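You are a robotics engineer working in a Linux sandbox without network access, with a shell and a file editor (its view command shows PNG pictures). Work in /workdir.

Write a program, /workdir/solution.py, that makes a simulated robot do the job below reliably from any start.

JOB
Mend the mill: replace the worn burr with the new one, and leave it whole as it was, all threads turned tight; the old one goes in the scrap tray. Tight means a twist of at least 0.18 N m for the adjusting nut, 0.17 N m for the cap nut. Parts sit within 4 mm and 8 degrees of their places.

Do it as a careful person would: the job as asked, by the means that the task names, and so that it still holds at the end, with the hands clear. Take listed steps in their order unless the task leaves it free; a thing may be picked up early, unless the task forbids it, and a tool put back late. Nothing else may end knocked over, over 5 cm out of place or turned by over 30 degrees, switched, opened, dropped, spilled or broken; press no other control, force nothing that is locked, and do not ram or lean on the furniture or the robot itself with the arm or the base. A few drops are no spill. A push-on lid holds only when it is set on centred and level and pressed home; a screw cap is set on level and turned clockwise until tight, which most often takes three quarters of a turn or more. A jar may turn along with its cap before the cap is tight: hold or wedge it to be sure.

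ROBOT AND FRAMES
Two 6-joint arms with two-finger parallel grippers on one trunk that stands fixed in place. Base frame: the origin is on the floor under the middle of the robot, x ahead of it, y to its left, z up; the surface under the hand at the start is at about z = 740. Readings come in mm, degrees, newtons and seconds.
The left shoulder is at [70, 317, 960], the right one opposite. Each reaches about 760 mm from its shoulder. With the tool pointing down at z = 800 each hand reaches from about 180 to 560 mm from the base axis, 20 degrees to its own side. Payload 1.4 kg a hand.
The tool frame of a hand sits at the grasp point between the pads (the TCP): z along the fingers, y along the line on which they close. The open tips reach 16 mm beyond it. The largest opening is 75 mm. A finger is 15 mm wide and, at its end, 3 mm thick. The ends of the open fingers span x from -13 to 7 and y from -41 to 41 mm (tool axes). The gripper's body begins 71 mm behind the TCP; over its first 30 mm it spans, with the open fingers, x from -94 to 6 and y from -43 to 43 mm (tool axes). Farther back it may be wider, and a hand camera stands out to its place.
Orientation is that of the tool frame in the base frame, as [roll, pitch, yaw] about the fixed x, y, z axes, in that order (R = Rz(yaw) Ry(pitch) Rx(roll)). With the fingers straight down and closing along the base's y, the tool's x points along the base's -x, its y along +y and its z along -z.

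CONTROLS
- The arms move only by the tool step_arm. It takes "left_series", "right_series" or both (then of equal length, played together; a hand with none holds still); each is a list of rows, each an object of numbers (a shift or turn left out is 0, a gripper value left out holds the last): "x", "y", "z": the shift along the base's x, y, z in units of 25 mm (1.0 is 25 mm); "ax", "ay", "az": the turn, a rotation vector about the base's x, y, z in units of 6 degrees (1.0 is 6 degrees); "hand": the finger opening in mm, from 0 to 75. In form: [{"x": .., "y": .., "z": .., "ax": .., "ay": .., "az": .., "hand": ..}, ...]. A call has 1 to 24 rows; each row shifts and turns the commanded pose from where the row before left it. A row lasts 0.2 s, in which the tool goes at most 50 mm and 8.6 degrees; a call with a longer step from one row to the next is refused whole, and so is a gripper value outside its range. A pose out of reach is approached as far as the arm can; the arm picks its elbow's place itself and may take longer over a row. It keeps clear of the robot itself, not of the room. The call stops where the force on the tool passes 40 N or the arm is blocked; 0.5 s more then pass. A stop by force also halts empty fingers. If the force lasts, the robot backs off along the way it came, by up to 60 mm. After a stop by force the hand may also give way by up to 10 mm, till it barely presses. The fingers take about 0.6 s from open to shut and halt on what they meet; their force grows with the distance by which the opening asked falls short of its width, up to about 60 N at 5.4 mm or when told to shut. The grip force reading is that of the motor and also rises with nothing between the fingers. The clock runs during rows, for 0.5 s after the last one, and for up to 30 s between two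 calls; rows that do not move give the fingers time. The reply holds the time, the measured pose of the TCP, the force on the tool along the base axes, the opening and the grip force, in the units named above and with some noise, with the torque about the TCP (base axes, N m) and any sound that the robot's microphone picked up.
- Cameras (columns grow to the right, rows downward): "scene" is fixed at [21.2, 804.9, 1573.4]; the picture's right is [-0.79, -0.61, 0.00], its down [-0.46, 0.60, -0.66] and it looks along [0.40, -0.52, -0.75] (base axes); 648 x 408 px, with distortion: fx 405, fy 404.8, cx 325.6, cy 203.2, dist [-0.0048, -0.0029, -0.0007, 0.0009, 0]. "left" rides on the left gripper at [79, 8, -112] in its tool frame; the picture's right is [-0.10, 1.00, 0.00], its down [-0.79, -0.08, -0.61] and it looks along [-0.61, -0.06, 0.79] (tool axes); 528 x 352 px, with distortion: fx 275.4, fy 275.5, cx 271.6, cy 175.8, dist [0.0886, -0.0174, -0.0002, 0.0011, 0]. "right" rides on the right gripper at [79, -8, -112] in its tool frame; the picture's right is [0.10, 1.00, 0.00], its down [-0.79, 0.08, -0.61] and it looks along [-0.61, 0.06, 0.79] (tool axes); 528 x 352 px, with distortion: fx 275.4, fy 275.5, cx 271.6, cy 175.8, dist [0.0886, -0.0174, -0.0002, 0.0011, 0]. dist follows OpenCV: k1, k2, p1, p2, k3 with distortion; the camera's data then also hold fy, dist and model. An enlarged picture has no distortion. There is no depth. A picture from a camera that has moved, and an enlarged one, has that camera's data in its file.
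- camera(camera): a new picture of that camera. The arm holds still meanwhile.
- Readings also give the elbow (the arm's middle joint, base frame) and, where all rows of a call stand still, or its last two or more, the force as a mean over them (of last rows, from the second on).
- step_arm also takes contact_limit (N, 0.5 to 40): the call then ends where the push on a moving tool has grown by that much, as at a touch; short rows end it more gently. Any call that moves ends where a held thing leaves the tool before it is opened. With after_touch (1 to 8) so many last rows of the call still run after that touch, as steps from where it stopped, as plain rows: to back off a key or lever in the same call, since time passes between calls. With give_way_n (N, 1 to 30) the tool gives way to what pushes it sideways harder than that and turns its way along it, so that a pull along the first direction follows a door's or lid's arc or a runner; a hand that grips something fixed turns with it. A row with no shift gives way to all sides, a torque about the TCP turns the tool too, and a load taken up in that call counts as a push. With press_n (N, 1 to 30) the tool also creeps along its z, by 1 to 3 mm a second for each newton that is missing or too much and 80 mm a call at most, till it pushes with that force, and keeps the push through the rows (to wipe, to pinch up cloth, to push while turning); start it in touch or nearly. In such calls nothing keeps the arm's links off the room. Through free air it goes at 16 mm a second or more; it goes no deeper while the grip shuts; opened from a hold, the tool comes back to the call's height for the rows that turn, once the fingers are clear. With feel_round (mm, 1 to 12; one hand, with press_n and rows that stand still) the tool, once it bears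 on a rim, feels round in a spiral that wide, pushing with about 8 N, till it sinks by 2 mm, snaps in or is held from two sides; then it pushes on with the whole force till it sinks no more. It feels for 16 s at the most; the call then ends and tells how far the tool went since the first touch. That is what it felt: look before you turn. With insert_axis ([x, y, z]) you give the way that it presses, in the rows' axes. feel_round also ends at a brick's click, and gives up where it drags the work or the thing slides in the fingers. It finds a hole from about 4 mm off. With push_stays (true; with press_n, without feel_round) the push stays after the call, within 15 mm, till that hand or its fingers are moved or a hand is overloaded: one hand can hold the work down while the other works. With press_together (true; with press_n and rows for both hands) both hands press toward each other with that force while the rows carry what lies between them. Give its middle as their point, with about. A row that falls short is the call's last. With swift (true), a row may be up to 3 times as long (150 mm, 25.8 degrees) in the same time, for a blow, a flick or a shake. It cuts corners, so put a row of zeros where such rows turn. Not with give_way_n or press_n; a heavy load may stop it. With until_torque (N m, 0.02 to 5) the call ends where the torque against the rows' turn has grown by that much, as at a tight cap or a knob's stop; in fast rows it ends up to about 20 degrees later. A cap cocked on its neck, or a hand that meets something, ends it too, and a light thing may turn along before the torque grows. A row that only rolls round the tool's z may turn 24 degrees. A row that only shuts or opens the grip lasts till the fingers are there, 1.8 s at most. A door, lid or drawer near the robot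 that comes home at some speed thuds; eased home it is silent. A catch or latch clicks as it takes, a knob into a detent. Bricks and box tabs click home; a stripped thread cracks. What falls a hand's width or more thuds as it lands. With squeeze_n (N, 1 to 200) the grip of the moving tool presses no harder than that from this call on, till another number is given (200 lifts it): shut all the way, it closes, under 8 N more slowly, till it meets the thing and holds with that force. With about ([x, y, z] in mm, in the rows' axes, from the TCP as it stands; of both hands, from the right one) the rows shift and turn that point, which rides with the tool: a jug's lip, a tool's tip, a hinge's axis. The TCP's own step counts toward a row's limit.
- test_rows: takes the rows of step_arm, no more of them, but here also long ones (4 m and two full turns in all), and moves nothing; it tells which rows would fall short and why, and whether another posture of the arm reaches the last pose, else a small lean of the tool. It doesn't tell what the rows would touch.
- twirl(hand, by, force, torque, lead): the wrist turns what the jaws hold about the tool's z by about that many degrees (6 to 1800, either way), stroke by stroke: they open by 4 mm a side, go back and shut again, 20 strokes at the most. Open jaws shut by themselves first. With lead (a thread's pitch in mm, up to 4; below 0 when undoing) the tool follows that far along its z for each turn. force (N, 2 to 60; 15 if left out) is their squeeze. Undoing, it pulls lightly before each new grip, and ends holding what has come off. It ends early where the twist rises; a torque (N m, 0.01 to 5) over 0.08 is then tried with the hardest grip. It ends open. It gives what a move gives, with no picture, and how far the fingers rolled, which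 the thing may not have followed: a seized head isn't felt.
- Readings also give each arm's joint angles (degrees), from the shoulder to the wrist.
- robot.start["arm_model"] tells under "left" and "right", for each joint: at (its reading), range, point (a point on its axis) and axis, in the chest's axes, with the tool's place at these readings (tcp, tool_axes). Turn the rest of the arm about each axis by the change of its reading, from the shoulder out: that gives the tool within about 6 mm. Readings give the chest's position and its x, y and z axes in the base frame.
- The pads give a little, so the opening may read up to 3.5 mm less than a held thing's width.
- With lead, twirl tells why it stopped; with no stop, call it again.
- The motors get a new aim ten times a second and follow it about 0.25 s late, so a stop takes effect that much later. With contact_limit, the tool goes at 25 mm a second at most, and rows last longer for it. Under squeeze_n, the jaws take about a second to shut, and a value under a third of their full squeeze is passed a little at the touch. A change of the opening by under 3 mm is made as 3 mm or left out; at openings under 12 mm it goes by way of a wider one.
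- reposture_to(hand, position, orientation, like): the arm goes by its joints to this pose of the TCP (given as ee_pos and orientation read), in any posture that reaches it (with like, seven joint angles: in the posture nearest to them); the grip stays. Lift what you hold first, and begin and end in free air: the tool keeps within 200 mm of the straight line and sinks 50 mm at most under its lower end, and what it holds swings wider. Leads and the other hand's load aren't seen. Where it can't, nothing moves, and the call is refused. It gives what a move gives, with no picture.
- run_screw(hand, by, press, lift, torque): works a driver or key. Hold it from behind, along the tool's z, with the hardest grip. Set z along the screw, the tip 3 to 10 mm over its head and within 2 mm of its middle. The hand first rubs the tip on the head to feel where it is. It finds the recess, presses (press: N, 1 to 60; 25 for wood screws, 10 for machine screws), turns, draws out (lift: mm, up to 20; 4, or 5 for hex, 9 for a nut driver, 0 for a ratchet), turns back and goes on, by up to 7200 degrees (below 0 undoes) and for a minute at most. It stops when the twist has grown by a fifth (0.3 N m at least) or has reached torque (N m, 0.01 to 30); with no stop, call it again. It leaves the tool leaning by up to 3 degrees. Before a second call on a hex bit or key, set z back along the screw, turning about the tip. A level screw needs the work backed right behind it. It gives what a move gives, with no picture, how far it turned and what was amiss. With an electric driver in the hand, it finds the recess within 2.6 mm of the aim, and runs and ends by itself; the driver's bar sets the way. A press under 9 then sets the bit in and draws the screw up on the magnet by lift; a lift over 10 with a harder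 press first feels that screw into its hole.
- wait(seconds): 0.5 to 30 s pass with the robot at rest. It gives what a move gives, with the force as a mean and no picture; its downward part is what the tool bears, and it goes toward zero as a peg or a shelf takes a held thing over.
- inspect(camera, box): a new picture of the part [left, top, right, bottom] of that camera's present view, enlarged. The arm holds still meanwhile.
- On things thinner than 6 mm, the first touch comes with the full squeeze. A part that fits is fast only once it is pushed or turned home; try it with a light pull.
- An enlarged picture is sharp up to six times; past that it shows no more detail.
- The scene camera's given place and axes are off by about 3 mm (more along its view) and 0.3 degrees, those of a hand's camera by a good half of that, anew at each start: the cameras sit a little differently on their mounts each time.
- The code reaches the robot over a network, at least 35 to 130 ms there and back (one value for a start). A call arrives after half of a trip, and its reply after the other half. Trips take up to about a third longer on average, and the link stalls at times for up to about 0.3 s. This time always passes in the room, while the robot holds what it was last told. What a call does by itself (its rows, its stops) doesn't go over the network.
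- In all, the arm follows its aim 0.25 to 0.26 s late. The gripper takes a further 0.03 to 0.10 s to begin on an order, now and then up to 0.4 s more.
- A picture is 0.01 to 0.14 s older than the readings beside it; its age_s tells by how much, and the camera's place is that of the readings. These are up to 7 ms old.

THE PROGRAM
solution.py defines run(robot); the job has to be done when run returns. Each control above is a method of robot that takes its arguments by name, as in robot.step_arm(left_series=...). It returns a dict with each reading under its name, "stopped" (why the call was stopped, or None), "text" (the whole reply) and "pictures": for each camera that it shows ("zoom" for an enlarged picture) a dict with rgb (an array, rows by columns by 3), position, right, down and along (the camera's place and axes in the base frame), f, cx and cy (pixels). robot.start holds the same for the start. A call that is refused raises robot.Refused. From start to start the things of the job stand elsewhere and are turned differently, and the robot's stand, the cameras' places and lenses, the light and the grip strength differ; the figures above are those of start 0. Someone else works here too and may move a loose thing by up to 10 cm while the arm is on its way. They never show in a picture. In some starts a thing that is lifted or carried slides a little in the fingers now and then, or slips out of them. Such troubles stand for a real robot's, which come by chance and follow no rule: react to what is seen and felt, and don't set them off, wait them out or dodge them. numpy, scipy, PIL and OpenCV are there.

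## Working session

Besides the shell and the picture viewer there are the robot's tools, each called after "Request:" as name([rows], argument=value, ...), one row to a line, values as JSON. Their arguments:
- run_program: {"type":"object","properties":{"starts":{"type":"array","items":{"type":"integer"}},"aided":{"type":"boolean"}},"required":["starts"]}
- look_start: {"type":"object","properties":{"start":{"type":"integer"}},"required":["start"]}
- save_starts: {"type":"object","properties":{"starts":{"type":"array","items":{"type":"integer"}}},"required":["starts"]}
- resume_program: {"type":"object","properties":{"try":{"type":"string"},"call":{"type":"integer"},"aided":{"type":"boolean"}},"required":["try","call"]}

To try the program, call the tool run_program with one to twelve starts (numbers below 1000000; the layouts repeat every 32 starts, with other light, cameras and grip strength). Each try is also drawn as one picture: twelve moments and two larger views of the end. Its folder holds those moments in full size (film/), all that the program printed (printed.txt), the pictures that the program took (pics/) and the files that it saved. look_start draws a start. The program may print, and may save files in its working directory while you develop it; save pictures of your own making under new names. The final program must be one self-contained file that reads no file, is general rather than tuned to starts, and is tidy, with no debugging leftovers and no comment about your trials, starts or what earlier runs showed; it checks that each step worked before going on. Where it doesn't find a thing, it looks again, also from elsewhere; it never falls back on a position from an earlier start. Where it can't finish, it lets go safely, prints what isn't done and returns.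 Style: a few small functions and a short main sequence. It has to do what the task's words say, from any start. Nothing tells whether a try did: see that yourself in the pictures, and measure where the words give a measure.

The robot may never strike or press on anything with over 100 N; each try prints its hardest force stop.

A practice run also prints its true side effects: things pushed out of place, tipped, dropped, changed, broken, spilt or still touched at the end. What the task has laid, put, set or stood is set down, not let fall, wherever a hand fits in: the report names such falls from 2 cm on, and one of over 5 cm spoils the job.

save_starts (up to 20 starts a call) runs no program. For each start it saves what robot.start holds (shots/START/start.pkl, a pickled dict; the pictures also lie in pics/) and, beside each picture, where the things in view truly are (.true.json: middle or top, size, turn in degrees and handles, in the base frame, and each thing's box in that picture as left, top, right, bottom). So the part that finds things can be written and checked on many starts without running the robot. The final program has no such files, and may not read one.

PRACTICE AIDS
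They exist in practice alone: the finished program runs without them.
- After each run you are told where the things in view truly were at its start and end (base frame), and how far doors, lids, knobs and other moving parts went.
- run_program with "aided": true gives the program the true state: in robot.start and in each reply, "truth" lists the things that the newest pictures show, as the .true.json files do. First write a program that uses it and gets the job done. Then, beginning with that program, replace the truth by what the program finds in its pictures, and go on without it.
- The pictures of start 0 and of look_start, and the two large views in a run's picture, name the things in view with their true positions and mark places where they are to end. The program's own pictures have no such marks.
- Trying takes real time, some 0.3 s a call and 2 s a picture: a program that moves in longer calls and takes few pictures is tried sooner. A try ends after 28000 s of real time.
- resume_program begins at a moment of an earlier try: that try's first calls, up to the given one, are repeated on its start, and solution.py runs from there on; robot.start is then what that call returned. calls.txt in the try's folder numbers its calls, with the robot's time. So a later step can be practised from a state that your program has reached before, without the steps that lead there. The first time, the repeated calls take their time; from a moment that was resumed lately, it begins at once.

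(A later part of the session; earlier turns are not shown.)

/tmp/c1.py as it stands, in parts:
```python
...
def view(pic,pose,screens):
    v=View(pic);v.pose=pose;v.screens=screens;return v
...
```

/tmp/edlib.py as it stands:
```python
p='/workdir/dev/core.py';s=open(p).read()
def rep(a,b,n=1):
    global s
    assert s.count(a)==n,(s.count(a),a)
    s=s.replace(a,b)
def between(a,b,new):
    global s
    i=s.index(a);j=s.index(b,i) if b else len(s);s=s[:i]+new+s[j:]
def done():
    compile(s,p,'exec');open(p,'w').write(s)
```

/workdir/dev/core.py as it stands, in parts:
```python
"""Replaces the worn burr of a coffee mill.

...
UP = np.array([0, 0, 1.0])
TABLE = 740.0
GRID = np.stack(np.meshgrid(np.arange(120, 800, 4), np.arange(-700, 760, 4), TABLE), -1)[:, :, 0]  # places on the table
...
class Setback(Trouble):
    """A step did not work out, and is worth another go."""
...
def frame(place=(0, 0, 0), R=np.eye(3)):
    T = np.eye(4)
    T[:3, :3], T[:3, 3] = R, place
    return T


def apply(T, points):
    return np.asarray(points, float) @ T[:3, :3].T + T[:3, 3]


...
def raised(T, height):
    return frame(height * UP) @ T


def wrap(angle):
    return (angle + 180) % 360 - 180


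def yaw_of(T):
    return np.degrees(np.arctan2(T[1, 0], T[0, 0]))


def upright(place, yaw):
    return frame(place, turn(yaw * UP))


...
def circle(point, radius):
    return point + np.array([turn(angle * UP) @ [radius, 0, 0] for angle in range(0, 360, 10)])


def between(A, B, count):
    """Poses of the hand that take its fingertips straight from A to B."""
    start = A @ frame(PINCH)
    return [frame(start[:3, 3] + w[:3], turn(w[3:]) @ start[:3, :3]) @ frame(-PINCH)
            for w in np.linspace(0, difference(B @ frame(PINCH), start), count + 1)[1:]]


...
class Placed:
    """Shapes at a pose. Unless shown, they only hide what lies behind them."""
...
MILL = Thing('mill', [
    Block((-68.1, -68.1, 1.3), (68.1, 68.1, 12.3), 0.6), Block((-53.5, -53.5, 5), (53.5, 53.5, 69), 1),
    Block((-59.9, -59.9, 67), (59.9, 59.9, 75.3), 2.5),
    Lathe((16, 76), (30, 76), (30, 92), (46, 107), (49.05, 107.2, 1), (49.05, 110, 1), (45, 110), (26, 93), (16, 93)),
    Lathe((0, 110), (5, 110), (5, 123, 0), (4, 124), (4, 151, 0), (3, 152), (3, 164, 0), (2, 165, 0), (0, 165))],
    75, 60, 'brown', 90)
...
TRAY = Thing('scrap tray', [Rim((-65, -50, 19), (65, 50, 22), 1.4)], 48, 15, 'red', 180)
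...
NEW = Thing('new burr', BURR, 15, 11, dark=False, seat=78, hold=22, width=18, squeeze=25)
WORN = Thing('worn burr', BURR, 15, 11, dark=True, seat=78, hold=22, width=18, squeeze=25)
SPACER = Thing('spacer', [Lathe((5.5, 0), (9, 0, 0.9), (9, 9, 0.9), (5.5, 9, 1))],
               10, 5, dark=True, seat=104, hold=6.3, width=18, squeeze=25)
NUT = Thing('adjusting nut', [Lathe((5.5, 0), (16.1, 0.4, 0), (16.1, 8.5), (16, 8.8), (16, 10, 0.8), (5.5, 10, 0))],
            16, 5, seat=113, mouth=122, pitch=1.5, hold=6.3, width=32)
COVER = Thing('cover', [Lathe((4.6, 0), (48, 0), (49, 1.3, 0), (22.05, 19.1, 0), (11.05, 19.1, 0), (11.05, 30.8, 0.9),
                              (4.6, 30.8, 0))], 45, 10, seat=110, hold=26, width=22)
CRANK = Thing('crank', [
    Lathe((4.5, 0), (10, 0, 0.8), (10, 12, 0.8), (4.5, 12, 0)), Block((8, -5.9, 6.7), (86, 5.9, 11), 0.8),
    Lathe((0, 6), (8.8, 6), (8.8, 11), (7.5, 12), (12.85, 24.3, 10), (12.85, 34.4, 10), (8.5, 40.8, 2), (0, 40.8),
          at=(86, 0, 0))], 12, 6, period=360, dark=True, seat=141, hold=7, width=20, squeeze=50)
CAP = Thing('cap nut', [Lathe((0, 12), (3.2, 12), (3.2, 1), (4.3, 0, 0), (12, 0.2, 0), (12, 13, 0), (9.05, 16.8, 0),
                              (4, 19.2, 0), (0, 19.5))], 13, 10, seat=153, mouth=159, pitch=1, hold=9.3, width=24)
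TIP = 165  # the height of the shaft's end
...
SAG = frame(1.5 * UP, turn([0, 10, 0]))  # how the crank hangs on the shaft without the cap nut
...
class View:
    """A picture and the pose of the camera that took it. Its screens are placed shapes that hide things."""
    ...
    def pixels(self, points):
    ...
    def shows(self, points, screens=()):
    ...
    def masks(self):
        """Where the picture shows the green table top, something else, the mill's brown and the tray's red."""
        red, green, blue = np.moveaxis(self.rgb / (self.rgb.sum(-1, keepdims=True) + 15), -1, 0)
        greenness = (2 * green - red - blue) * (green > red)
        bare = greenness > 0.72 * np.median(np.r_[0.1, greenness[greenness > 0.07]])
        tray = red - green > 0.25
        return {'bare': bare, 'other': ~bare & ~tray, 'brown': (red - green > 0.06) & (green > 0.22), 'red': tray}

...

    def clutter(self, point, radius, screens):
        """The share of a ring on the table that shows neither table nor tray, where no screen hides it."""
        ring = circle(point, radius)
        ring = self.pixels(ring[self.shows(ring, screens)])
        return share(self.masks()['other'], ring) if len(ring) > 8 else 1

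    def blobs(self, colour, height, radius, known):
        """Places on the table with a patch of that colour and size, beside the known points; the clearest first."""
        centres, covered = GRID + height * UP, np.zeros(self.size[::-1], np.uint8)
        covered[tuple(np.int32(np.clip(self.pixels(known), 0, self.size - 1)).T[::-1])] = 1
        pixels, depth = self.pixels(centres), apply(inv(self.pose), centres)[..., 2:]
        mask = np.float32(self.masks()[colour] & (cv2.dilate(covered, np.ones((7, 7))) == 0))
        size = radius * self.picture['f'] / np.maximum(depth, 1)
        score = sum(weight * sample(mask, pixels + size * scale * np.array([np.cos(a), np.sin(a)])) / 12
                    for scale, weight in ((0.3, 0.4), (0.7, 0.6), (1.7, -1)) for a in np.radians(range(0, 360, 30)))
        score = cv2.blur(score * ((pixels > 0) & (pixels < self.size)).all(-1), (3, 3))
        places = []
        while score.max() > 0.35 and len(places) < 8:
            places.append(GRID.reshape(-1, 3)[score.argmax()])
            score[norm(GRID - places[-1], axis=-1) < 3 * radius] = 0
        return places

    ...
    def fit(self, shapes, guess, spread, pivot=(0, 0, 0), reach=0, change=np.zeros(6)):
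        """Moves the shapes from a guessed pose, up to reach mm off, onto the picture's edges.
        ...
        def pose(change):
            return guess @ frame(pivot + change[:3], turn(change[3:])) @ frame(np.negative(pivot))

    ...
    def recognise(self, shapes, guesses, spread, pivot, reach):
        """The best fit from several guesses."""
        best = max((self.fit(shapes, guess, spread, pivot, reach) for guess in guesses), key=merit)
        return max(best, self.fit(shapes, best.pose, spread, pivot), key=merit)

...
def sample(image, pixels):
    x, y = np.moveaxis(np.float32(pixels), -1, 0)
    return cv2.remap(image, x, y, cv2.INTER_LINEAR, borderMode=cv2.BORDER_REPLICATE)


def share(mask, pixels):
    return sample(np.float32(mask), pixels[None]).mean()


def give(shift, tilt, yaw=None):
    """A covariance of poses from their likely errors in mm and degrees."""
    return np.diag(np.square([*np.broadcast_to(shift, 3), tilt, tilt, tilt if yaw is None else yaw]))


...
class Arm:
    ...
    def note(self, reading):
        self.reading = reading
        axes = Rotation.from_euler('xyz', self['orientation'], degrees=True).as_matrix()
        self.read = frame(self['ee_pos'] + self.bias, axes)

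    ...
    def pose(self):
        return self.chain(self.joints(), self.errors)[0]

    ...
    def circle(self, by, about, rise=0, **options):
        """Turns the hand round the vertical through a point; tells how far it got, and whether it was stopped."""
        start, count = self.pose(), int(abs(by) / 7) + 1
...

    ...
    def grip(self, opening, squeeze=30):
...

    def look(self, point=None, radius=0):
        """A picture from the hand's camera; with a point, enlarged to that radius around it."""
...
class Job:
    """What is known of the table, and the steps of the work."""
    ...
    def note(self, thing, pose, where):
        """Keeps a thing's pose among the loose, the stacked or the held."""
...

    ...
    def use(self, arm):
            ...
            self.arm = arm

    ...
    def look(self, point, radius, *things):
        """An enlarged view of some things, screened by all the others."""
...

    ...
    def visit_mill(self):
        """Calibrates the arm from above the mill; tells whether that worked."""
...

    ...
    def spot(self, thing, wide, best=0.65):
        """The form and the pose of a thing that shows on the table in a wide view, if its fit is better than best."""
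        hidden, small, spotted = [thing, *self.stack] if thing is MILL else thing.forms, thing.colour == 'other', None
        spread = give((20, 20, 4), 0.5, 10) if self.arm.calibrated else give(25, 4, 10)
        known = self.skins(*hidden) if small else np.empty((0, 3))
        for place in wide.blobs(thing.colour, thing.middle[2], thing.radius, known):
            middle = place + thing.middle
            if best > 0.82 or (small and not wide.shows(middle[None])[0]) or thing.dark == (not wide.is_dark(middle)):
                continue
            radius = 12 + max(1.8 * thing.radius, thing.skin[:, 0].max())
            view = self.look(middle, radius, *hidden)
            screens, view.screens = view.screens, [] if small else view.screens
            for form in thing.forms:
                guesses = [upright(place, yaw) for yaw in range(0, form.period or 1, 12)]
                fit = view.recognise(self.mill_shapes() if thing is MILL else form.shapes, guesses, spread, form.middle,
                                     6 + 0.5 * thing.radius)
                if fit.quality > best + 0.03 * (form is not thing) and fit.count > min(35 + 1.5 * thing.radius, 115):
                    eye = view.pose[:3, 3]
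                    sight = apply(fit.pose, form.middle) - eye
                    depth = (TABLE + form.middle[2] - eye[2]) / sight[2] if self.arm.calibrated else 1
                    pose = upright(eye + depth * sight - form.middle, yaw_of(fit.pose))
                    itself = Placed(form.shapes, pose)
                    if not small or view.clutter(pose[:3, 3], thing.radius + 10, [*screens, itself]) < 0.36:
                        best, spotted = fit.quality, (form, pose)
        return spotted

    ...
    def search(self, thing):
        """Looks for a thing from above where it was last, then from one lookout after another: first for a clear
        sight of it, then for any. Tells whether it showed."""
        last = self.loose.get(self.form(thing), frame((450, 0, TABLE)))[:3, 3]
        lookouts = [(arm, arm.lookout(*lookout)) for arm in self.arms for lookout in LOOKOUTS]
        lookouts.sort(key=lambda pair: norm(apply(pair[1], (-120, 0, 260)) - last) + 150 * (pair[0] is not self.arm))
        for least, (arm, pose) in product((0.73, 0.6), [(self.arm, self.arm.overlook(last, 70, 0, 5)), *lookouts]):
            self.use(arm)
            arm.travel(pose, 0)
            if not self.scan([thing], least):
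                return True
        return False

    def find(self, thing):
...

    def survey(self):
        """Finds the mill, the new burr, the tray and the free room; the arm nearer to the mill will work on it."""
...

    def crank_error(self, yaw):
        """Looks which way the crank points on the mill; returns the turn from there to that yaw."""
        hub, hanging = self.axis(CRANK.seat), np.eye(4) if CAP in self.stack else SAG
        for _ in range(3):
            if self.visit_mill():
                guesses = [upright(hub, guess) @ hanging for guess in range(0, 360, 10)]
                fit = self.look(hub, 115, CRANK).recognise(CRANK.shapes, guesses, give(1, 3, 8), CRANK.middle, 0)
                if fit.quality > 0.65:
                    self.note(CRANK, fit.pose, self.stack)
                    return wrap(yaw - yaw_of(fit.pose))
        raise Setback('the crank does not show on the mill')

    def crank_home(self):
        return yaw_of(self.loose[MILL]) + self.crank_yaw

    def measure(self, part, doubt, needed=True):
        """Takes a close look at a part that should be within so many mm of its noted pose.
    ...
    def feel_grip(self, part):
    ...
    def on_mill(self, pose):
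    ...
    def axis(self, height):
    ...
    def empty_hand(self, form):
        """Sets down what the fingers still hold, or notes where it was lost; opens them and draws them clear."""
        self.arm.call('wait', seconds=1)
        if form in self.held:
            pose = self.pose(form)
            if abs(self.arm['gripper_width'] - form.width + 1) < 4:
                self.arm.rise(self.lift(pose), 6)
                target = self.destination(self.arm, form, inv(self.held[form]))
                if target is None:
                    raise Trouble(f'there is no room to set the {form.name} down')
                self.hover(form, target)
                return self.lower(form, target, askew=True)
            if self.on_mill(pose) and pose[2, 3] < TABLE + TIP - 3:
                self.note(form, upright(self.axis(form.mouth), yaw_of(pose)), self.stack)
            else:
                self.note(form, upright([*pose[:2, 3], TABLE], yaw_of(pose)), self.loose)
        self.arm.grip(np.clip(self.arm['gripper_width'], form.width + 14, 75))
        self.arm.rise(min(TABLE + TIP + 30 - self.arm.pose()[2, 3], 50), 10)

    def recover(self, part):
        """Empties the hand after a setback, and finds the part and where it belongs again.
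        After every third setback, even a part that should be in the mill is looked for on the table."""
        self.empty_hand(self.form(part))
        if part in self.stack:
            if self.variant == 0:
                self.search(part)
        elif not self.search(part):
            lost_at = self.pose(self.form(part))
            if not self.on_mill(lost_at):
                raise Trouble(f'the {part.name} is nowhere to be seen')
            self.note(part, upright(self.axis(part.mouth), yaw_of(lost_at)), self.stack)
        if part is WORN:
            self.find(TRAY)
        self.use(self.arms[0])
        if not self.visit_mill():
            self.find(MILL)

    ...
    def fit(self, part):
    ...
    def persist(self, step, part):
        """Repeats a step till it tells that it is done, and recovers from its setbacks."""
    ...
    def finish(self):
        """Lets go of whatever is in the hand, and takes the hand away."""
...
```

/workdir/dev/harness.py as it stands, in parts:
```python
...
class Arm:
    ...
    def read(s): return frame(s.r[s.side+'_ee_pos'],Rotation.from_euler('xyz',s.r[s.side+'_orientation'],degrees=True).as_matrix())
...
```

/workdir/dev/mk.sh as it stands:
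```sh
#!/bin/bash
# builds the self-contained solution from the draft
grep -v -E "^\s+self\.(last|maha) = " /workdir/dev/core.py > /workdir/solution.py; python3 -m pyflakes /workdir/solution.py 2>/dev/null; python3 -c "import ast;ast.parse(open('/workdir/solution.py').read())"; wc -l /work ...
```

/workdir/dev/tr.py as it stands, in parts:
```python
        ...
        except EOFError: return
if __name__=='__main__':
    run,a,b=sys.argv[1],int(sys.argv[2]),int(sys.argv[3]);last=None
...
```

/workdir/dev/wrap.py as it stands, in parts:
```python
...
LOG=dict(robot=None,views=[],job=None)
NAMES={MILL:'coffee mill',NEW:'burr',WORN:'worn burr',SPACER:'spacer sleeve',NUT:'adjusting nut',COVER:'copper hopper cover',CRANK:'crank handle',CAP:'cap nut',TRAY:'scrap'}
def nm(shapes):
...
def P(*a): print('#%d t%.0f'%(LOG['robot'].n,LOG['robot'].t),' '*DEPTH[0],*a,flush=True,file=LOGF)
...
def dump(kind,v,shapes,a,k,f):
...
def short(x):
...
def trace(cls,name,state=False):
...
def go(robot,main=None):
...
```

```bash
cd /workdir; cat /tmp/rg.py; ls -t /tmp/*.py | head -12; ls -la /tmp/*.pkl 2>/dev/null
```

```text
import sys,glob;sys.path.insert(0,'/workdir/dev')
import core;from core import *;import pickle
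R={'burr':15,'spacer':10,'nut':16,'cover':45,'crank':12,'cap':13};res=[];ims=[]
for p in sorted(glob.glob('/workdir/runs/0[34]*/fits.pkl')):
  f=open(p,'rb');mill=None;oth=[]
  while True:
    try: kind,name,n,pic,pose,screens,shapes,a,k,fit,tr=pickle.load(f)
    except Exception: break
    base=name.rstrip('0123456789')
    if kind=='refine': mill=Placed(shapes,a[0]);oth=list(screens);on=n
    if mill and kind=='recognise' and base in R and len(a)==4 and abs(a[3]-(6+.5*R[base]))<1e-6 and a[1][0,0]>300 and fit[1]>0.6 and fit[2]>35+1.5*R[base]:
        v=View(pic);v.pose=pose;eye=pose[:3,3];sight=apply(fit[0],a[2])-eye;T=upright(eye+(TABLE+a[2][2]-eye[2])/sight[2]*sight-a[2],yaw_of(fit[0]))
        sc=[mill,*oth,Placed(shapes,T)];s=v.clutter(T[:3,3],R[base]+10,sc);res.append(s)
        ring=circle(T[:3,3],R[base]+10);ring=ring[v.shows(ring,sc)]
        if s>0.14 and (p,n) not in [i[0] for i in ims]:
            im=pic['rgb'][:,:,::-1].copy()
            for u in v.pixels(ring): cv2.circle(im,tuple(np.int32(u)),2,(0,0,255),-1)
            im=cv2.resize(im,(264,176));cv2.putText(im,f'{name} q{fit[1]:.2f} s{s:.2f}',(2,14),0,.5,(0,255,255));ims.append(((p,n),im,s))
print(len(res),np.histogram(res,np.arange(0,1.11,.1))[0],len(ims))
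ims=[i[1] for i in sorted(ims,key=lambda i:-i[2])][:30]
while len(ims)%6: ims.append(ims[0]*0)
cv2.imwrite('/tmp/m.png',np.vstack([np.hstack(ims[i:i+6]) for i in range(0,len(ims),6)]))
/tmp/ff.py
/tmp/hr.py
/tmp/depth.py
/tmp/p3b.py
/tmp/p4.py
/tmp/rg.py
/tmp/kn.py
/tmp/hv.py
/tmp/t2.py
/tmp/e1.py
/tmp/p3.py
/tmp/s1.py
-rw-r--r-- 1 agent agent         0 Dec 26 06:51 /tmp/fits.pkl
-rw-r--r-- 1 agent agent     62921 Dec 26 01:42 /tmp/job10.pkl
-rw-r--r-- 1 agent agent     62921 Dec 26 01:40 /tmp/job2.pkl
-rw-r--r-- 1 agent agent     62921 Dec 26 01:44 /tmp/job20.pkl
-rw-r--r-- 1 agent agent     62921 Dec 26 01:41 /tmp/job6.pkl
-rw-r--r-- 1 agent agent      7661 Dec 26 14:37 /tmp/p4.pkl
-rw-r--r-- 1 agent agent    303708 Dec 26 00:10 /tmp/poses.pkl
-rw-r--r-- 1 agent agent 167649633 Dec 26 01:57 /tmp/ref0.pkl
-rw-r--r-- 1 agent agent 173253949 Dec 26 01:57 /tmp/ref1.pkl
```

```bash
cd /workdir; cat > /tmp/ds.py <<'E'
import sys,glob,json;sys.path.insert(0,'/workdir/dev')
import core;from core import *;import pickle
from multiprocessing import Pool
TH={'burr':NEW,'spacer':SPACER,'nut':NUT,'cover':COVER,'crank':CRANK,'cap':CAP}
TN={'burr':('burr','worn burr'),'spacer':('spacer sleeve',),'nut':('adjusting nut',),'cover':('copper hopper cover',),'crank':('crank handle',),'cap':('cap nut',)}
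def logged(p):
    f=open(p,'rb');mill=None;oth=[];out={}
    while True:
        try: kind,name,n,pic,pose,screens,shapes,a,k,fit,tr=pickle.load(f)
        except Exception: break
        base=name.rstrip('0123456789')
        if kind=='refine': mill=Placed(shapes,a[0]);oth=list(screens)
        if mill and kind=='recognise' and base in TH and len(a)==4 and abs(a[3]-(6+.5*TH[base].radius))<1e-6 and a[1][0,0]>300 and fit[1]>0.6 and fit[2]>35+1.5*TH[base].radius:
            eye=pose[:3,3];sight=apply(fit[0],a[2])-eye;T=upright(eye+(TABLE+a[2][2]-eye[2])/sight[2]*sight-a[2],yaw_of(fit[0]))
            k=int(name[len(base):] or 0)
            if k>=len(TH[base].forms): continue
            if (n,base) not in out or out[n,base]['q']<fit[1]:
                out[n,base]=dict(src=f'{p[14:-9]}#{n}',base=base,k=k,q=fit[1],pic=pic,pose=pose,T=T,screens=[mill,*oth],lab='log')
    return list(out.values())
def load(f):
    p=json.load(open(f[:-4]+'.json'));p={k:(np.array(v) if isinstance(v,list) else v) for k,v in p.items()}
    p['rgb']=cv2.imread(f)[...,::-1].copy();return p
def false(f):
    v=View(load(f));p=v.picture;out=[]
    if p['f']<1100: return out
    m=v.masks();h,w=m['other'].shape;c=m['other'][h//2-40:h//2+40,w//2-40:w//2+40].mean()
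    if c<0.15 or m['red'].mean()>0.15 or v.tone[h//2-60:h//2+60,w//2-60:w//2+60,0].std()<6: return out
    c=v.size/2;ray=v.pose[:3,:3]@[(c[0]-p['cx'])/p['f'],(c[1]-p['cy'])/p['f'],1];eye=v.pose[:3,3]
    place=eye+ray*(TABLE+5-eye[2])/ray[2]-5*UP
    for base in('nut','spacer','cap'):
        th=TH[base];best=None
        for k,form in enumerate(th.forms):
            g=[upright(place,y) for y in range(0,form.period or 1,12)]
            ft=v.recognise(form.shapes,g,give((20,20,4),.5,10),form.middle,6+.5*th.radius)
            if ft.quality>.58 and ft.count>30+1.5*th.radius and (best is None or ft.quality>best['q']):
                sight=apply(ft.pose,form.middle)-eye;T=upright(eye+(TABLE+form.middle[2]-eye[2])/sight[2]*sight-form.middle,yaw_of(ft.pose))
                best=dict(src=f[14:-9].replace('/pics/','#'),base=base,k=k,q=ft.quality,pic=p,pose=v.pose,T=T,screens=[],lab='false')
        if best: out.append(best)
    return out
if __name__=='__main__':
    if sys.argv[1]=='t':
        L=sum(Pool(2).map(logged,sorted(glob.glob('/workdir/runs/0[345]*/fits.pkl')),1),[]);pickle.dump(L,open('/tmp/true.pkl','wb'))
    else:
        num=lambda f:int(f.split('/')[-1].split('_')[0])
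        fs=[f for f in glob.glob('/workdir/runs/054_start240/pics/*zoom.png') if 565<num(f)<985]+[f for f in glob.glob('/workdir/runs/043_start216/pics/*zoom.png') if 560<num(f)<900]
        print(len(fs),flush=True)
        L=sum(Pool(2).map(false,fs,1),[]);pickle.dump(L,open('/tmp/false.pkl','wb'))
    print(len(L))
E
export OMP_NUM_THREADS=1 OPENBLAS_NUM_THREADS=1; time python3 /tmp/ds.py t; time timeout 450 python3 /tmp/ds.py f
```

```text
385
236
15
real	0m21.220s
user	0m7.949s
sys	0m6.262s

real	5m0.648s
user	8m28.701s
sys	0m51.786s
```

```bash
cd /workdir; cat > /tmp/ev2.py <<'E'
import sys,glob,json;sys.path.insert(0,'/workdir/dev');sys.path.insert(0,'/tmp')
import core;from core import *;import pickle
from ds import TH
np.set_printoptions(precision=2,suppress=True,linewidth=200)
L=pickle.load(open('/tmp/true.pkl','rb'))+pickle.load(open('/tmp/false.pkl','rb'))
G=GRID.reshape(-1,3)
for x in L:
    v=View(x['pic']);v.pose=x['pose'];th=TH[x['base']];form=th.forms[x['k']];T=x['T'];eye=v.pose[:3,3]
    x['old']=v.clutter(T[:3,3],th.radius+10,[*x['screens'],Placed(form.shapes,T)])
    body=apply(T,form.skin);sh=eye+(body-eye)*(TABLE-eye[2])/(body-eye)[:,2:]
    d=cKDTree(sh).query(G,distance_upper_bound=12)[0]
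    ring=G[(d>5)&(d<11)];ring=ring[v.shows(ring,x['screens'])];x['ring']=v.pixels(ring);m=v.masks()
    x['new']=share(m['other'],x['ring']) if len(ring)>8 else 1
    px=v.pixels(body);x['fill']=1-share(m['bare'],px)
    rgb=np.median(sample(v.rgb,px[None])[0],0);x['blue']=rgb[2]/(rgb[:2].mean()+5)
    t=sample(v.rgb,px[None])[0];o=sample(v.rgb,x['ring'][None])[0] if len(ring) else t*0
    # share of the ring that has about the colour of the inside
    x['same']=(norm(o-rgb,axis=1)<0.18*(norm(rgb)+30)).mean()
    x['both']=((norm(o-rgb,axis=1)<0.25*(norm(rgb)+30))&(sample(np.float32(m['other']),x['ring'][None])[0]>.5)).mean() if len(ring) else 0
for lab in('log','false'):
    S=[x for x in L if x['lab']==lab]
    for k in('old','new','same','both'): print(lab,k,np.histogram([x[k] for x in S],np.arange(0,1.06,.05))[0])
print('nut blue',np.sort([x['blue'] for x in L if x['base']=='nut' and x['lab']=='log']))
S=[x for x in L if x['lab']=='false']+sorted([x for x in L if x['lab']=='log'],key=lambda x:-x['new'])[:33]
ims=[]
for x in S:
    im=x['pic']['rgb'][:,:,::-1].copy()
    for u in x['ring']: cv2.circle(im,tuple(np.int32(u)),2,(0,0,255),-1)
    im=cv2.resize(im,(300,200));cv2.putText(im,f"{x['lab'][0]} {x['base']}{x['k']} q{x['q']:.2f} o{x['old']:.2f} n{x['new']:.2f}",(2,14),0,.5,(0,255,255));cv2.putText(im,f"b{x['both']:.2f} fill{x['fill']:.2f} bl{x['blue']:.2f}",(2,194),0,.5,(0,255,255));ims.append(im)
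while len(ims)%6: ims.append(ims[0]*0)
cv2.imwrite('/tmp/m.png',np.vstack([np.hstack(ims[i:i+6]) for i in range(0,len(ims),6)]))
E
python3 /tmp/ev2.py
```

```text
log old [313  32   7   7   4   4   4   3   2   0   4   1   1   1   0   0   0   0   0   0   2]
log new [329  17  13   6   3   4   4   0   0   1   1   0   0   3   2   0   0   1   0   0   1]
log same [178  38  16  13  19  21  10   6   8   9  20   2   8  11   3   7   6   3   4   2   1]
log both [364   7   3   0   1   1   0   0   0   2   2   0   0   3   0   0   0   1   1   0   0]
false old [0 0 0 0 0 2 4 3 0 0 4 1 0 0 0 0 1 0 0 0 0]
false new [0 0 0 0 0 0 0 0 2 5 0 4 2 0 1 0 0 0 0 1 0]
false same [0 0 0 0 0 0 0 2 5 1 1 4 1 1 0 0 0 0 0 0 0]
false both [0 0 0 0 0 0 0 1 5 2 0 5 2 0 0 0 0 0 0 0 0]
nut blue [0.07 0.08 0.08 0.09 0.1  0.1  0.1  0.11 0.11 0.13 0.14 0.14 0.15 0.15 0.16 0.16 0.16 0.16 0.16 0.16 0.17 0.17 0.17 0.17 0.17 0.17 0.17 0.18 0.18 0.18 0.19 0.21 0.21 0.23 0.23 0.24 0.83 0.83 0.83
 0.85 0.9 ]
```

View /tmp/m.png

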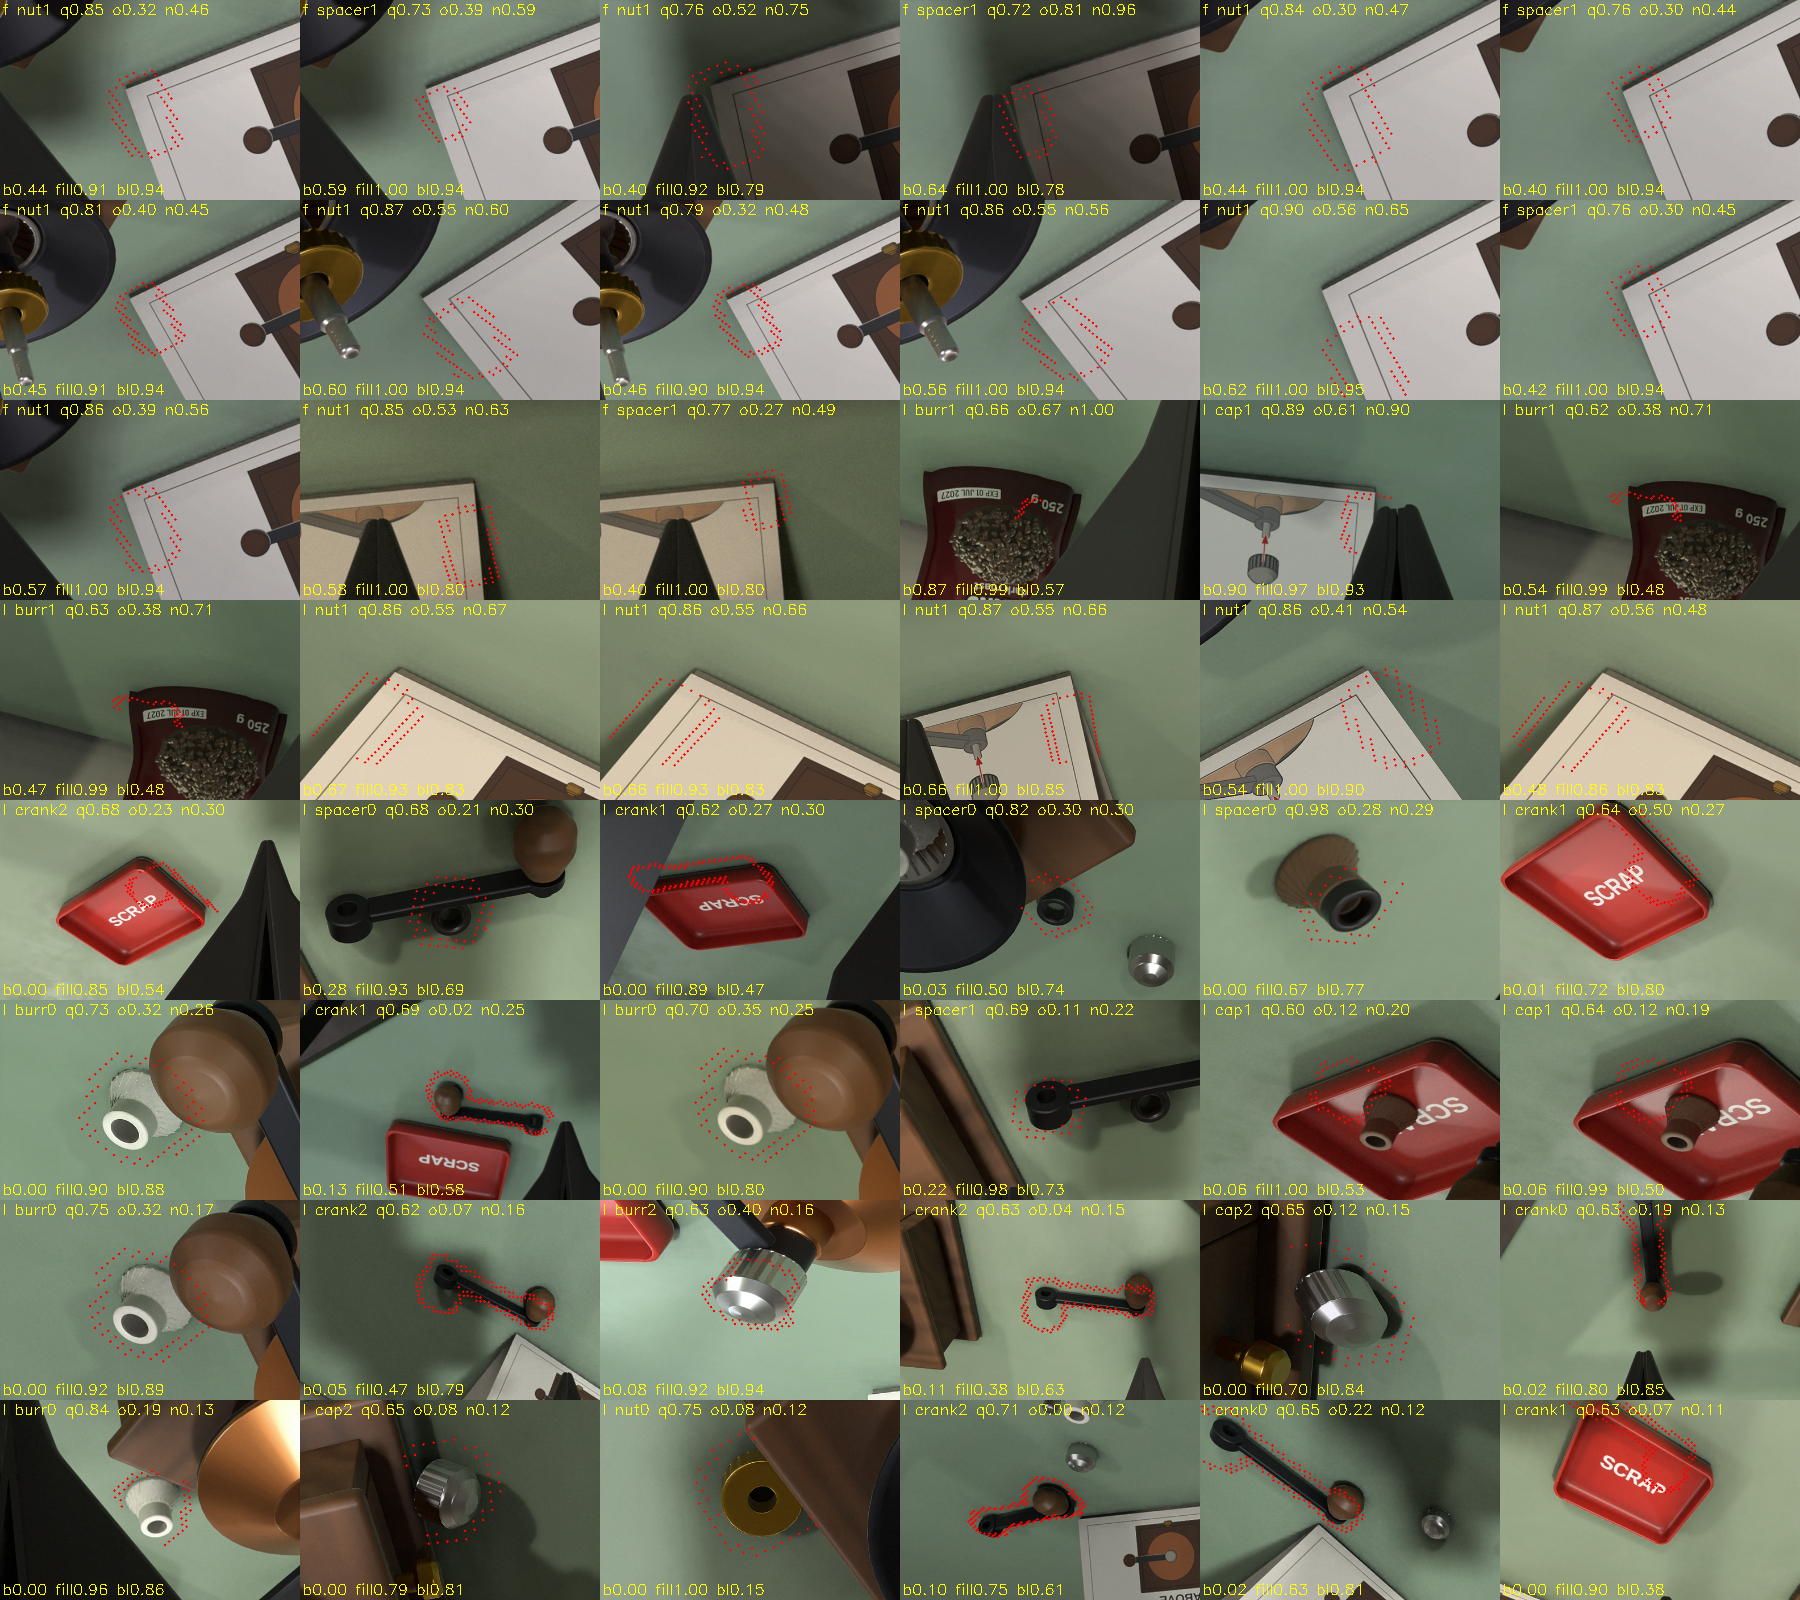

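```bash
cd /workdir; cp dev/core.py dev/core_053.py; python3 - <<'E'
exec(open('/tmp/edlib.py').read())
between("    def clutter(self, point, radius, screens):","    def blobs(",'''    def clutter(self, body, screens):
        """The share of the table just round a body that shows neither table nor tray, where no screen hides it."""
        eye, places = self.pose[:3, 3], GRID.reshape(-1, 3)
        behind = eye + (body - eye) * (TABLE - eye[2]) / (body - eye)[:, 2:]
        gaps = cKDTree(behind).query(places, distance_upper_bound=11)[0]
        ring = places[(5 < gaps) & (gaps < 11)]
        ring = self.pixels(ring[self.shows(ring, screens)])
        return share(self.masks()['other'], ring) if len(ring) > 8 else 1

''')
rep("""                    itself = Placed(form.shapes, pose)
                    if not small or view.clutter(pose[:3, 3], thing.radius + 10, [*screens, itself]) < 0.36:
""","""                    if not small or view.clutter(apply(pose, form.skin), screens) < 0.34:
""")
rep("last = self.loose.get(self.form(thing), frame((450, 0, TABLE)))[:3, 3]","last = self.loose.get(self.form(thing), self.loose[MILL])[:3, 3]")
rep("            if self.on_mill(pose) and pose[2, 3] < TABLE + TIP - 3:\n","            if self.on_mill(pose) and form.seat:\n")
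between("    def recover(self, part):","        if part is WORN:\n            self.find(TRAY)",'''    def recover(self, part):
        """Empties the hand after a setback, and finds the part and where it belongs again. One that should be in
        the mill is looked for on the table if it does not show there, and in any case after every third setback."""
        self.empty_hand(self.form(part))
        if part not in self.stack:
            self.find(part)
        elif self.variant == 0 or not self.visit_mill() or self.measure(part, 3, needed=False) is None:
            self.search(part)
''')
done()
E
diff dev/core_053.py dev/core.py; grep -n "circle(" dev/core.py
```

```text
340,342c340,345
<     def clutter(self, point, radius, screens):
<         """The share of a ring on the table that shows neither table nor tray, where no screen hides it."""
<         ring = circle(point, radius)
---
>     def clutter(self, body, screens):
>         """The share of the table just round a body that shows neither table nor tray, where no screen hides it."""
>         eye, places = self.pose[:3, 3], GRID.reshape(-1, 3)
>         behind = eye + (body - eye) * (TABLE - eye[2]) / (body - eye)[:, 2:]
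>         gaps = cKDTree(behind).query(places, distance_upper_bound=11)[0]
>         ring = places[(5 < gaps) & (gaps < 11)]
800,801c803
<                     itself = Placed(form.shapes, pose)
<                     if not small or view.clutter(pose[:3, 3], thing.radius + 10, [*screens, itself]) < 0.36:
---
>                     if not small or view.clutter(apply(pose, form.skin), screens) < 0.34:
838c840
<         last = self.loose.get(self.form(thing), frame((450, 0, TABLE)))[:3, 3]
---
>         last = self.loose.get(self.form(thing), self.loose[MILL])[:3, 3]
1297c1299
<             if self.on_mill(pose) and pose[2, 3] < TABLE + TIP - 3:
---
>             if self.on_mill(pose) and form.seat:
1305,1306c1307,1308
<         """Empties the hand after a setback, and finds the part and where it belongs again.
<         After every third setback, even a part that should be in the mill is looked for on the table."""
---
>         """Empties the hand after a setback, and finds the part and where it belongs again. One that should be in
>         the mill is looked for on the table if it does not show there, and in any case after every third setback."""
1308,1315c1310,1313
<         if part in self.stack:
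<             if self.variant == 0:
<                 self.search(part)
<         elif not self.search(part):
<             lost_at = self.pose(self.form(part))
<             if not self.on_mill(lost_at):
<                 raise Trouble(f'the {part.name} is nowhere to be seen')
<             self.note(part, upright(self.axis(part.mouth), yaw_of(lost_at)), self.stack)
---
>         if part not in self.stack:
>             self.find(part)
>         elif self.variant == 0 or not self.visit_mill() or self.measure(part, 3, needed=False) is None:
>             self.search(part)
83:def circle(point, radius):
580:    def circle(self, by, about, rise=0, **options):
1148:        ring = np.vstack([circle(point, 21), circle(point, 26)])
1219:        done, stopped = self.arm.circle(by, self.axis(0), by / 360 * nut.pitch, **options)
1280:            arm.circle(by, self.axis(0), 2 * (CAP not in self.stack))
```

```bash
cd /workdir; python3 - <<'E'
exec(open('/tmp/edlib.py').read())
between("    def crank_error(self, yaw):","    def crank_home(self):",'''    def shows_on_mill(self, part):
        """Looks down on the mill; tells whether a part is on its shaft, and notes which way the crank points."""
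        if not self.visit_mill():
            return False
        if part is not CRANK:
            return self.measure(part, 3, needed=False) is not None
        hub, hanging = self.axis(CRANK.seat), np.eye(4) if CAP in self.stack else SAG
        guesses = [upright(hub, guess) @ hanging for guess in range(0, 360, 10)]
        fit = self.look(hub, 115, CRANK).recognise(CRANK.shapes, guesses, give(1, 3, 8), CRANK.middle, 0)
        if fit.quality > 0.65:
            self.note(CRANK, fit.pose, self.stack)
        return fit.quality > 0.65

    def crank_error(self, yaw):
        """The turn from where the crank is seen to point on the mill, to that yaw."""
        if not any(self.shows_on_mill(CRANK) for _ in range(3)):
            raise Setback('the crank does not show on the mill')
        return wrap(yaw - yaw_of(self.pose(CRANK)))

''')
between("    def recover(self, part):","        if part is WORN:\n            self.find(TRAY)",'''    def recover(self, part):
        """Empties the hand after a setback, and finds the part and where it belongs again."""
        self.empty_hand(self.form(part))
        if part not in self.stack:
            self.find(part)
        elif not self.shows_on_mill(part):
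            self.search(part)
''')
done()
E
cat > solution.py <<'E'
import sys;sys.path.insert(0,'/workdir/dev')
from wrap import *
trace(Job,'has_risen');trace(Job,'shows_on_mill')
def main(robot):
    job=Job(robot);job.survey()
    steps=[(job.examine, CRANK),(job.remove, CAP), (job.remove, CRANK), (job.remove, COVER), (job.remove, NUT), (job.remove, SPACER),(job.scrap, WORN)]
    odraw=Job.draw_up;dropped=set()
    def draw(s,part):
        on=part in s.stack;r=odraw(s,part)
        if r and on and part not in dropped:
            dropped.add(part)
            s.arm.go(raised(s.arm.pose(),-14),5)
            P('DROP',part.name,short(s.pose(part)));s.arm.grip(part.width+14);s.feel_grip(part)
        return r
    Job.draw_up=draw
    for st in steps:
        job.persist(*st)
        part=st[1]
        if part not in job.stack:
            P('ABSENT',part.name);T=job.pose(part);job.use(job.arms[0])
            job.note(part,upright(job.axis(part.mouth),0),job.stack);job.shows_on_mill(part);job.note(part,T,job.loose)
    job.finish()
def run(robot): go(robot,main)
E
```

```text
(no output)
```

Request:
run_program(starts=[240,216,244,229], aided=true)

```text
start 240: the program ran to its end; ended at 1201 s after 898 calls; force stops 0; side effects: none; picture: runs/055_start240/film.png
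truly, at the start (base frame, mm): coffee mill middle [399.0, 109.0, 822.0], turned -148.0 degrees; grounds drawer middle [390.0, 123.0, 772.0], turned -148.0 degrees; burr middle [221.0, 36.0, 753.0], turned -25.0 degrees; copper hopper cover middle [399.0, 109.0, 865.0], turned -148.0 degrees; crank handle middle [361.0, 86.0, 901.0], turned -148.0 degrees; cap nut middle [399.0, 109.0, 903.0], turned -148.0 degrees; scrap top [440.0, -110.0, 744.0], turned -90.0 degrees; scrap tray middle [440.0, -110.0, 751.0], turned -90.0 degrees; leaflet middle [694.0, 295.0, 873.0], turned -96.0 degrees
truly, at the end (base frame, mm): coffee mill middle [399.0, 109.0, 822.0], turned -148.0 degrees; grounds drawer middle [390.0, 123.0, 772.0], turned -148.0 degrees; burr middle [221.0, 36.0, 753.0], turned -25.0 degrees; copper hopper cover middle [399.0, 109.0, 865.0], turned -148.0 degrees; crank handle middle [205.0, -41.0, 749.0], turned 8.0 degrees; cap nut middle [421.0, 336.0, 750.0], turned -113.0 degrees; scrap top [440.0, -110.0, 744.0], turned -90.0 degrees; scrap tray middle [440.0, -110.0, 751.0], turned -90.0 degrees
Another go: the cap nut is not in the fingers.
Another go: the crank is not in the fingers.
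Another go: the crank is not where it should be.
Another go: the crank is not where it should be.
Another go: the crank is not in the fingers.
Another go: the crank is not in the fingers.
Another go: the crank is not in the fingers.
Another go: the crank is not in the fingers.
Another go: the crank is not in the fingers.
Another go: the fallen crank is not where it should be.
FAILED Trouble('the crank resists all goes')

start 216: the program ran to its end; ended at 1712 s after 1360 calls; force stops 0; side effects: none; picture: runs/055_start216/film.png
truly, at the start (base frame, mm): coffee mill middle [388.0, 48.0, 822.0], turned -76.0 degrees; grounds drawer middle [372.0, 44.0, 772.0], turned -76.0 degrees; burr middle [549.0, 52.0, 753.0], turned -146.0 degrees; copper hopper cover middle [388.0, 48.0, 865.0], turned -76.0 degrees; crank handle middle [399.0, 5.0, 901.0], turned -76.0 degrees; cap nut middle [388.0, 48.0, 903.0], turned -76.0 degrees; scrap top [460.0, -141.0, 744.0], turned 94.0 degrees; scrap tray middle [460.0, -141.0, 751.0], turned 94.0 degrees
truly, at the end (base frame, mm): coffee mill middle [385.0, 48.0, 822.0], turned -77.0 degrees; grounds drawer middle [369.0, 44.0, 772.0], turned -77.0 degrees; grinding ring middle [385.0, 48.0, 824.0], turned -77.0 degrees; burr middle [549.0, 52.0, 753.0], turned -146.0 degrees; spacer sleeve middle [467.0, 287.0, 744.0], turned -32.0 degrees; copper hopper cover middle [390.0, 370.0, 755.0], turned -7.0 degrees; crank handle middle [320.0, 196.0, 760.0], turned 64.0 degrees; adjusting nut middle [382.0, 510.0, 745.0], turned 46.0 degrees; cap nut middle [392.0, 264.0, 750.0], turned 101.0 degrees; worn burr middle [467.0, -153.0, 757.0], turned -91.0 degrees; scrap top [463.0, -150.0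, 744.0], turned 94.0 degrees
Another go: the cap nut is not in the fingers.
Another go: the crank is not where it should be.
Another go: the crank is not in the fingers.
Another go: no arm can stand the fallen crank up.
Another go: the cover is not in the fingers.
Another go: stopped in row 4 (left hand): the held thing left the tool; the commanded pose is now the measured one.
Another go: the adjusting nut is not in the fingers.
Another go: the spacer is not in the fingers.
Another go: stopped in row 4 (left hand): the held thing left the tool; the commanded pose is now the measured one.
Another go: the worn burr is not in the fingers.
Another go: stopped in row 7 (right hand): the held thing left the tool; the commanded pose is now the measured one.

start 244: the program ran to its end; ended at 1467 s after 1110 calls; force stops 0; side effects: none; picture: runs/055_start244/film.png
truly, at the start (base frame, mm): coffee mill middle [394.0, -79.0, 822.0], turned -136.0 degrees; grounds drawer middle [383.0, -67.0, 772.0], turned -136.0 degrees; burr middle [467.0, -195.0, 753.0], turned -112.0 degrees; copper hopper cover middle [394.0, -79.0, 865.0], turned -136.0 degrees; crank handle middle [362.0, -110.0, 901.0], turned -136.0 degrees; cap nut middle [394.0, -79.0, 903.0], turned -136.0 degrees; scrap top [262.0, -303.0, 744.0], turned -63.0 degrees; scrap tray middle [262.0, -303.0, 751.0], turned -63.0 degrees; leaflet middle [644.0, -315.0, 873.0], turned -126.0 degrees
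truly, at the end (base frame, mm): coffee mill middle [394.0, -79.0, 822.0], turned -136.0 degrees; grounds drawer middle [383.0, -67.0, 772.0], turned -136.0 degrees; grinding ring middle [394.0, -79.0, 824.0], turned -136.0 degrees; burr middle [467.0, -195.0, 753.0], turned -112.0 degrees; spacer sleeve middle [372.0, -244.0, 744.0], turned -180.0 degrees; copper hopper cover middle [361.0, -438.0, 755.0], turned 147.0 degrees; crank handle middle [463.0, -291.0, 749.0], turned 2.0 degrees; adjusting nut middle [277.0, -612.0, 745.0], turned -74.0 degrees; cap nut middle [375.0, -533.0, 750.0], turned 152.0 degrees; worn burr middle [262.0, -304.0, 757.0], turned -134.0 degrees; scrap top [262.0, -304.0, 744.0], turned -62.0 degrees; scrap tray middle [262.0, -304.0, 751.0], turned -62.0 degrees
Another go: the cap nut is not in the fingers.
Another go: the crank is not in the fingers.
Another go: no arm can move the crank.
Another go: the cover is not in the fingers.
Another go: the adjusting nut is not in the fingers.
Another go: the spacer is not in the fingers.
Another go: the worn burr is not in the fingers.

start 229: the program ran to its end; ended at 1363 s after 1149 calls; force stops 0; side effects: ml crank on the floor; picture: runs/055_start229/film.png
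truly, at the start (base frame, mm): coffee mill middle [515.0, 297.0, 822.0], turned -160.0 degrees; grounds drawer middle [509.0, 312.0, 772.0], turned -160.0 degrees; burr middle [571.0, 128.0, 753.0], turned -144.0 degrees; copper hopper cover middle [515.0, 297.0, 865.0], turned -160.0 degrees; crank handle middle [473.0, 282.0, 901.0], turned -160.0 degrees; cap nut middle [515.0, 297.0, 903.0], turned -160.0 degrees; scrap top [452.0, -3.0, 744.0], turned -132.0 degrees; scrap tray middle [452.0, -3.0, 751.0], turned -132.0 degrees
truly, at the end (base frame, mm): coffee mill middle [515.0, 297.0, 822.0], turned -160.0 degrees; grounds drawer middle [509.0, 312.0, 772.0], turned -160.0 degrees; burr middle [571.0, 128.0, 753.0], turned -144.0 degrees; copper hopper cover middle [515.0, 298.0, 865.0], turned -160.0 degrees; cap nut middle [412.0, 472.0, 750.0], turned 24.0 degrees
Another go: the cap nut is not in the fingers.
Another go: the crank is not in the fingers.
Another go: the fallen crank is not where it should be.
Another go: no arm can stand the fallen crank up.
FAILED Trouble('the crank is nowhere to be seen')
```

```bash
cd /workdir; bash dev/mk.sh; for r in 240 216 244 229; do echo == $r; awk '/DROP|ABSENT/{tag=$3" "$4} /shows_on_mill/{on=1;name=$4" "$5} on&&/see /&&!/mill/{q=$5" n"$NF} on&&/=> /{print $1,tag,"|",name,q,$4;on=0;q=""}' runs/055_start$r/log.txt; done
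```

```text
1420 /workdir/solution.py
== 240
#80  | crank  q0.97 n112 True
#262 DROP cap | cap nut q0.85 n315 True
#309 ABSENT cap | cap nut q0.09 n315 False
#314 ABSENT cap | crank  q0.94 n140 True
#328 ABSENT cap | crank  q0.94 n140 True
#358 DROP crank | crank  q0.39 n103 False
== 216
#89  | crank  q0.97 n107 True
#263 DROP cap | cap nut q0.82 n316 True
#307 ABSENT cap | cap nut q0.11 n314 False
#312 ABSENT cap | crank  q0.91 n123 True
#326 ABSENT cap | crank  q0.89 n126 True
#346 ABSENT cap | crank  q0.92 n130 True
#355 ABSENT cap | crank  q0.91 n128 True
#394 DROP crank | crank  q0.54 n114 False
#655 ABSENT crank | crank  q0.44 n108 False
#693 DROP cover | cover  q0.86 n412 True
#728 DROP cover | cover  q0.83 n406 True
#777 ABSENT cover | cover  q0.60 n402 True
#937 DROP adjusting | adjusting nut q0.93 n194 True
#996 ABSENT adjusting | adjusting nut q0.30 n193 False
#1040 DROP spacer | spacer  q0.87 n122 True
#1092 ABSENT spacer | spacer  q0.46 n102 True
#1129 ABSENT spacer | worn burr q0.80 n100 True
#1190 DROP worn | worn burr q0.81 n104 True
#1341 ABSENT worn | worn burr q0.35 n108 False
== 244
#86  | crank  q0.99 n76 True
#271 DROP cap | cap nut q0.89 n311 True
#319 ABSENT cap | cap nut q0.06 n316 False
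#324 ABSENT cap | crank  q0.93 n107 True
#339 ABSENT cap | crank  q0.92 n108 True
#368 DROP crank | crank  q0.30 n135 False
#595 ABSENT crank | crank  q0.31 n139 False
#626 DROP cover | cover  q0.89 n403 True
#678 ABSENT cover | cover  q0.51 n324 True
#838 DROP adjusting | adjusting nut q0.96 n191 True
#889 ABSENT adjusting | adjusting nut q0.11 n191 False
#934 DROP spacer | spacer  q0.98 n122 True
#988 ABSENT spacer | spacer  q0.51 n122 True
#1030 DROP worn | worn burr q0.90 n105 True
#1089 ABSENT worn | worn burr q0.32 n99 False
== 229
#118  | crank  q0.94 n101 True
#289 DROP cap | cap nut q0.88 n316 True
#333 ABSENT cap | cap nut q0.14 n316 False
#338 ABSENT cap | crank  q0.92 n113 True
#353 ABSENT cap | crank  q0.89 n112 True
#389 DROP crank | crank  q0.52 n115 False
```

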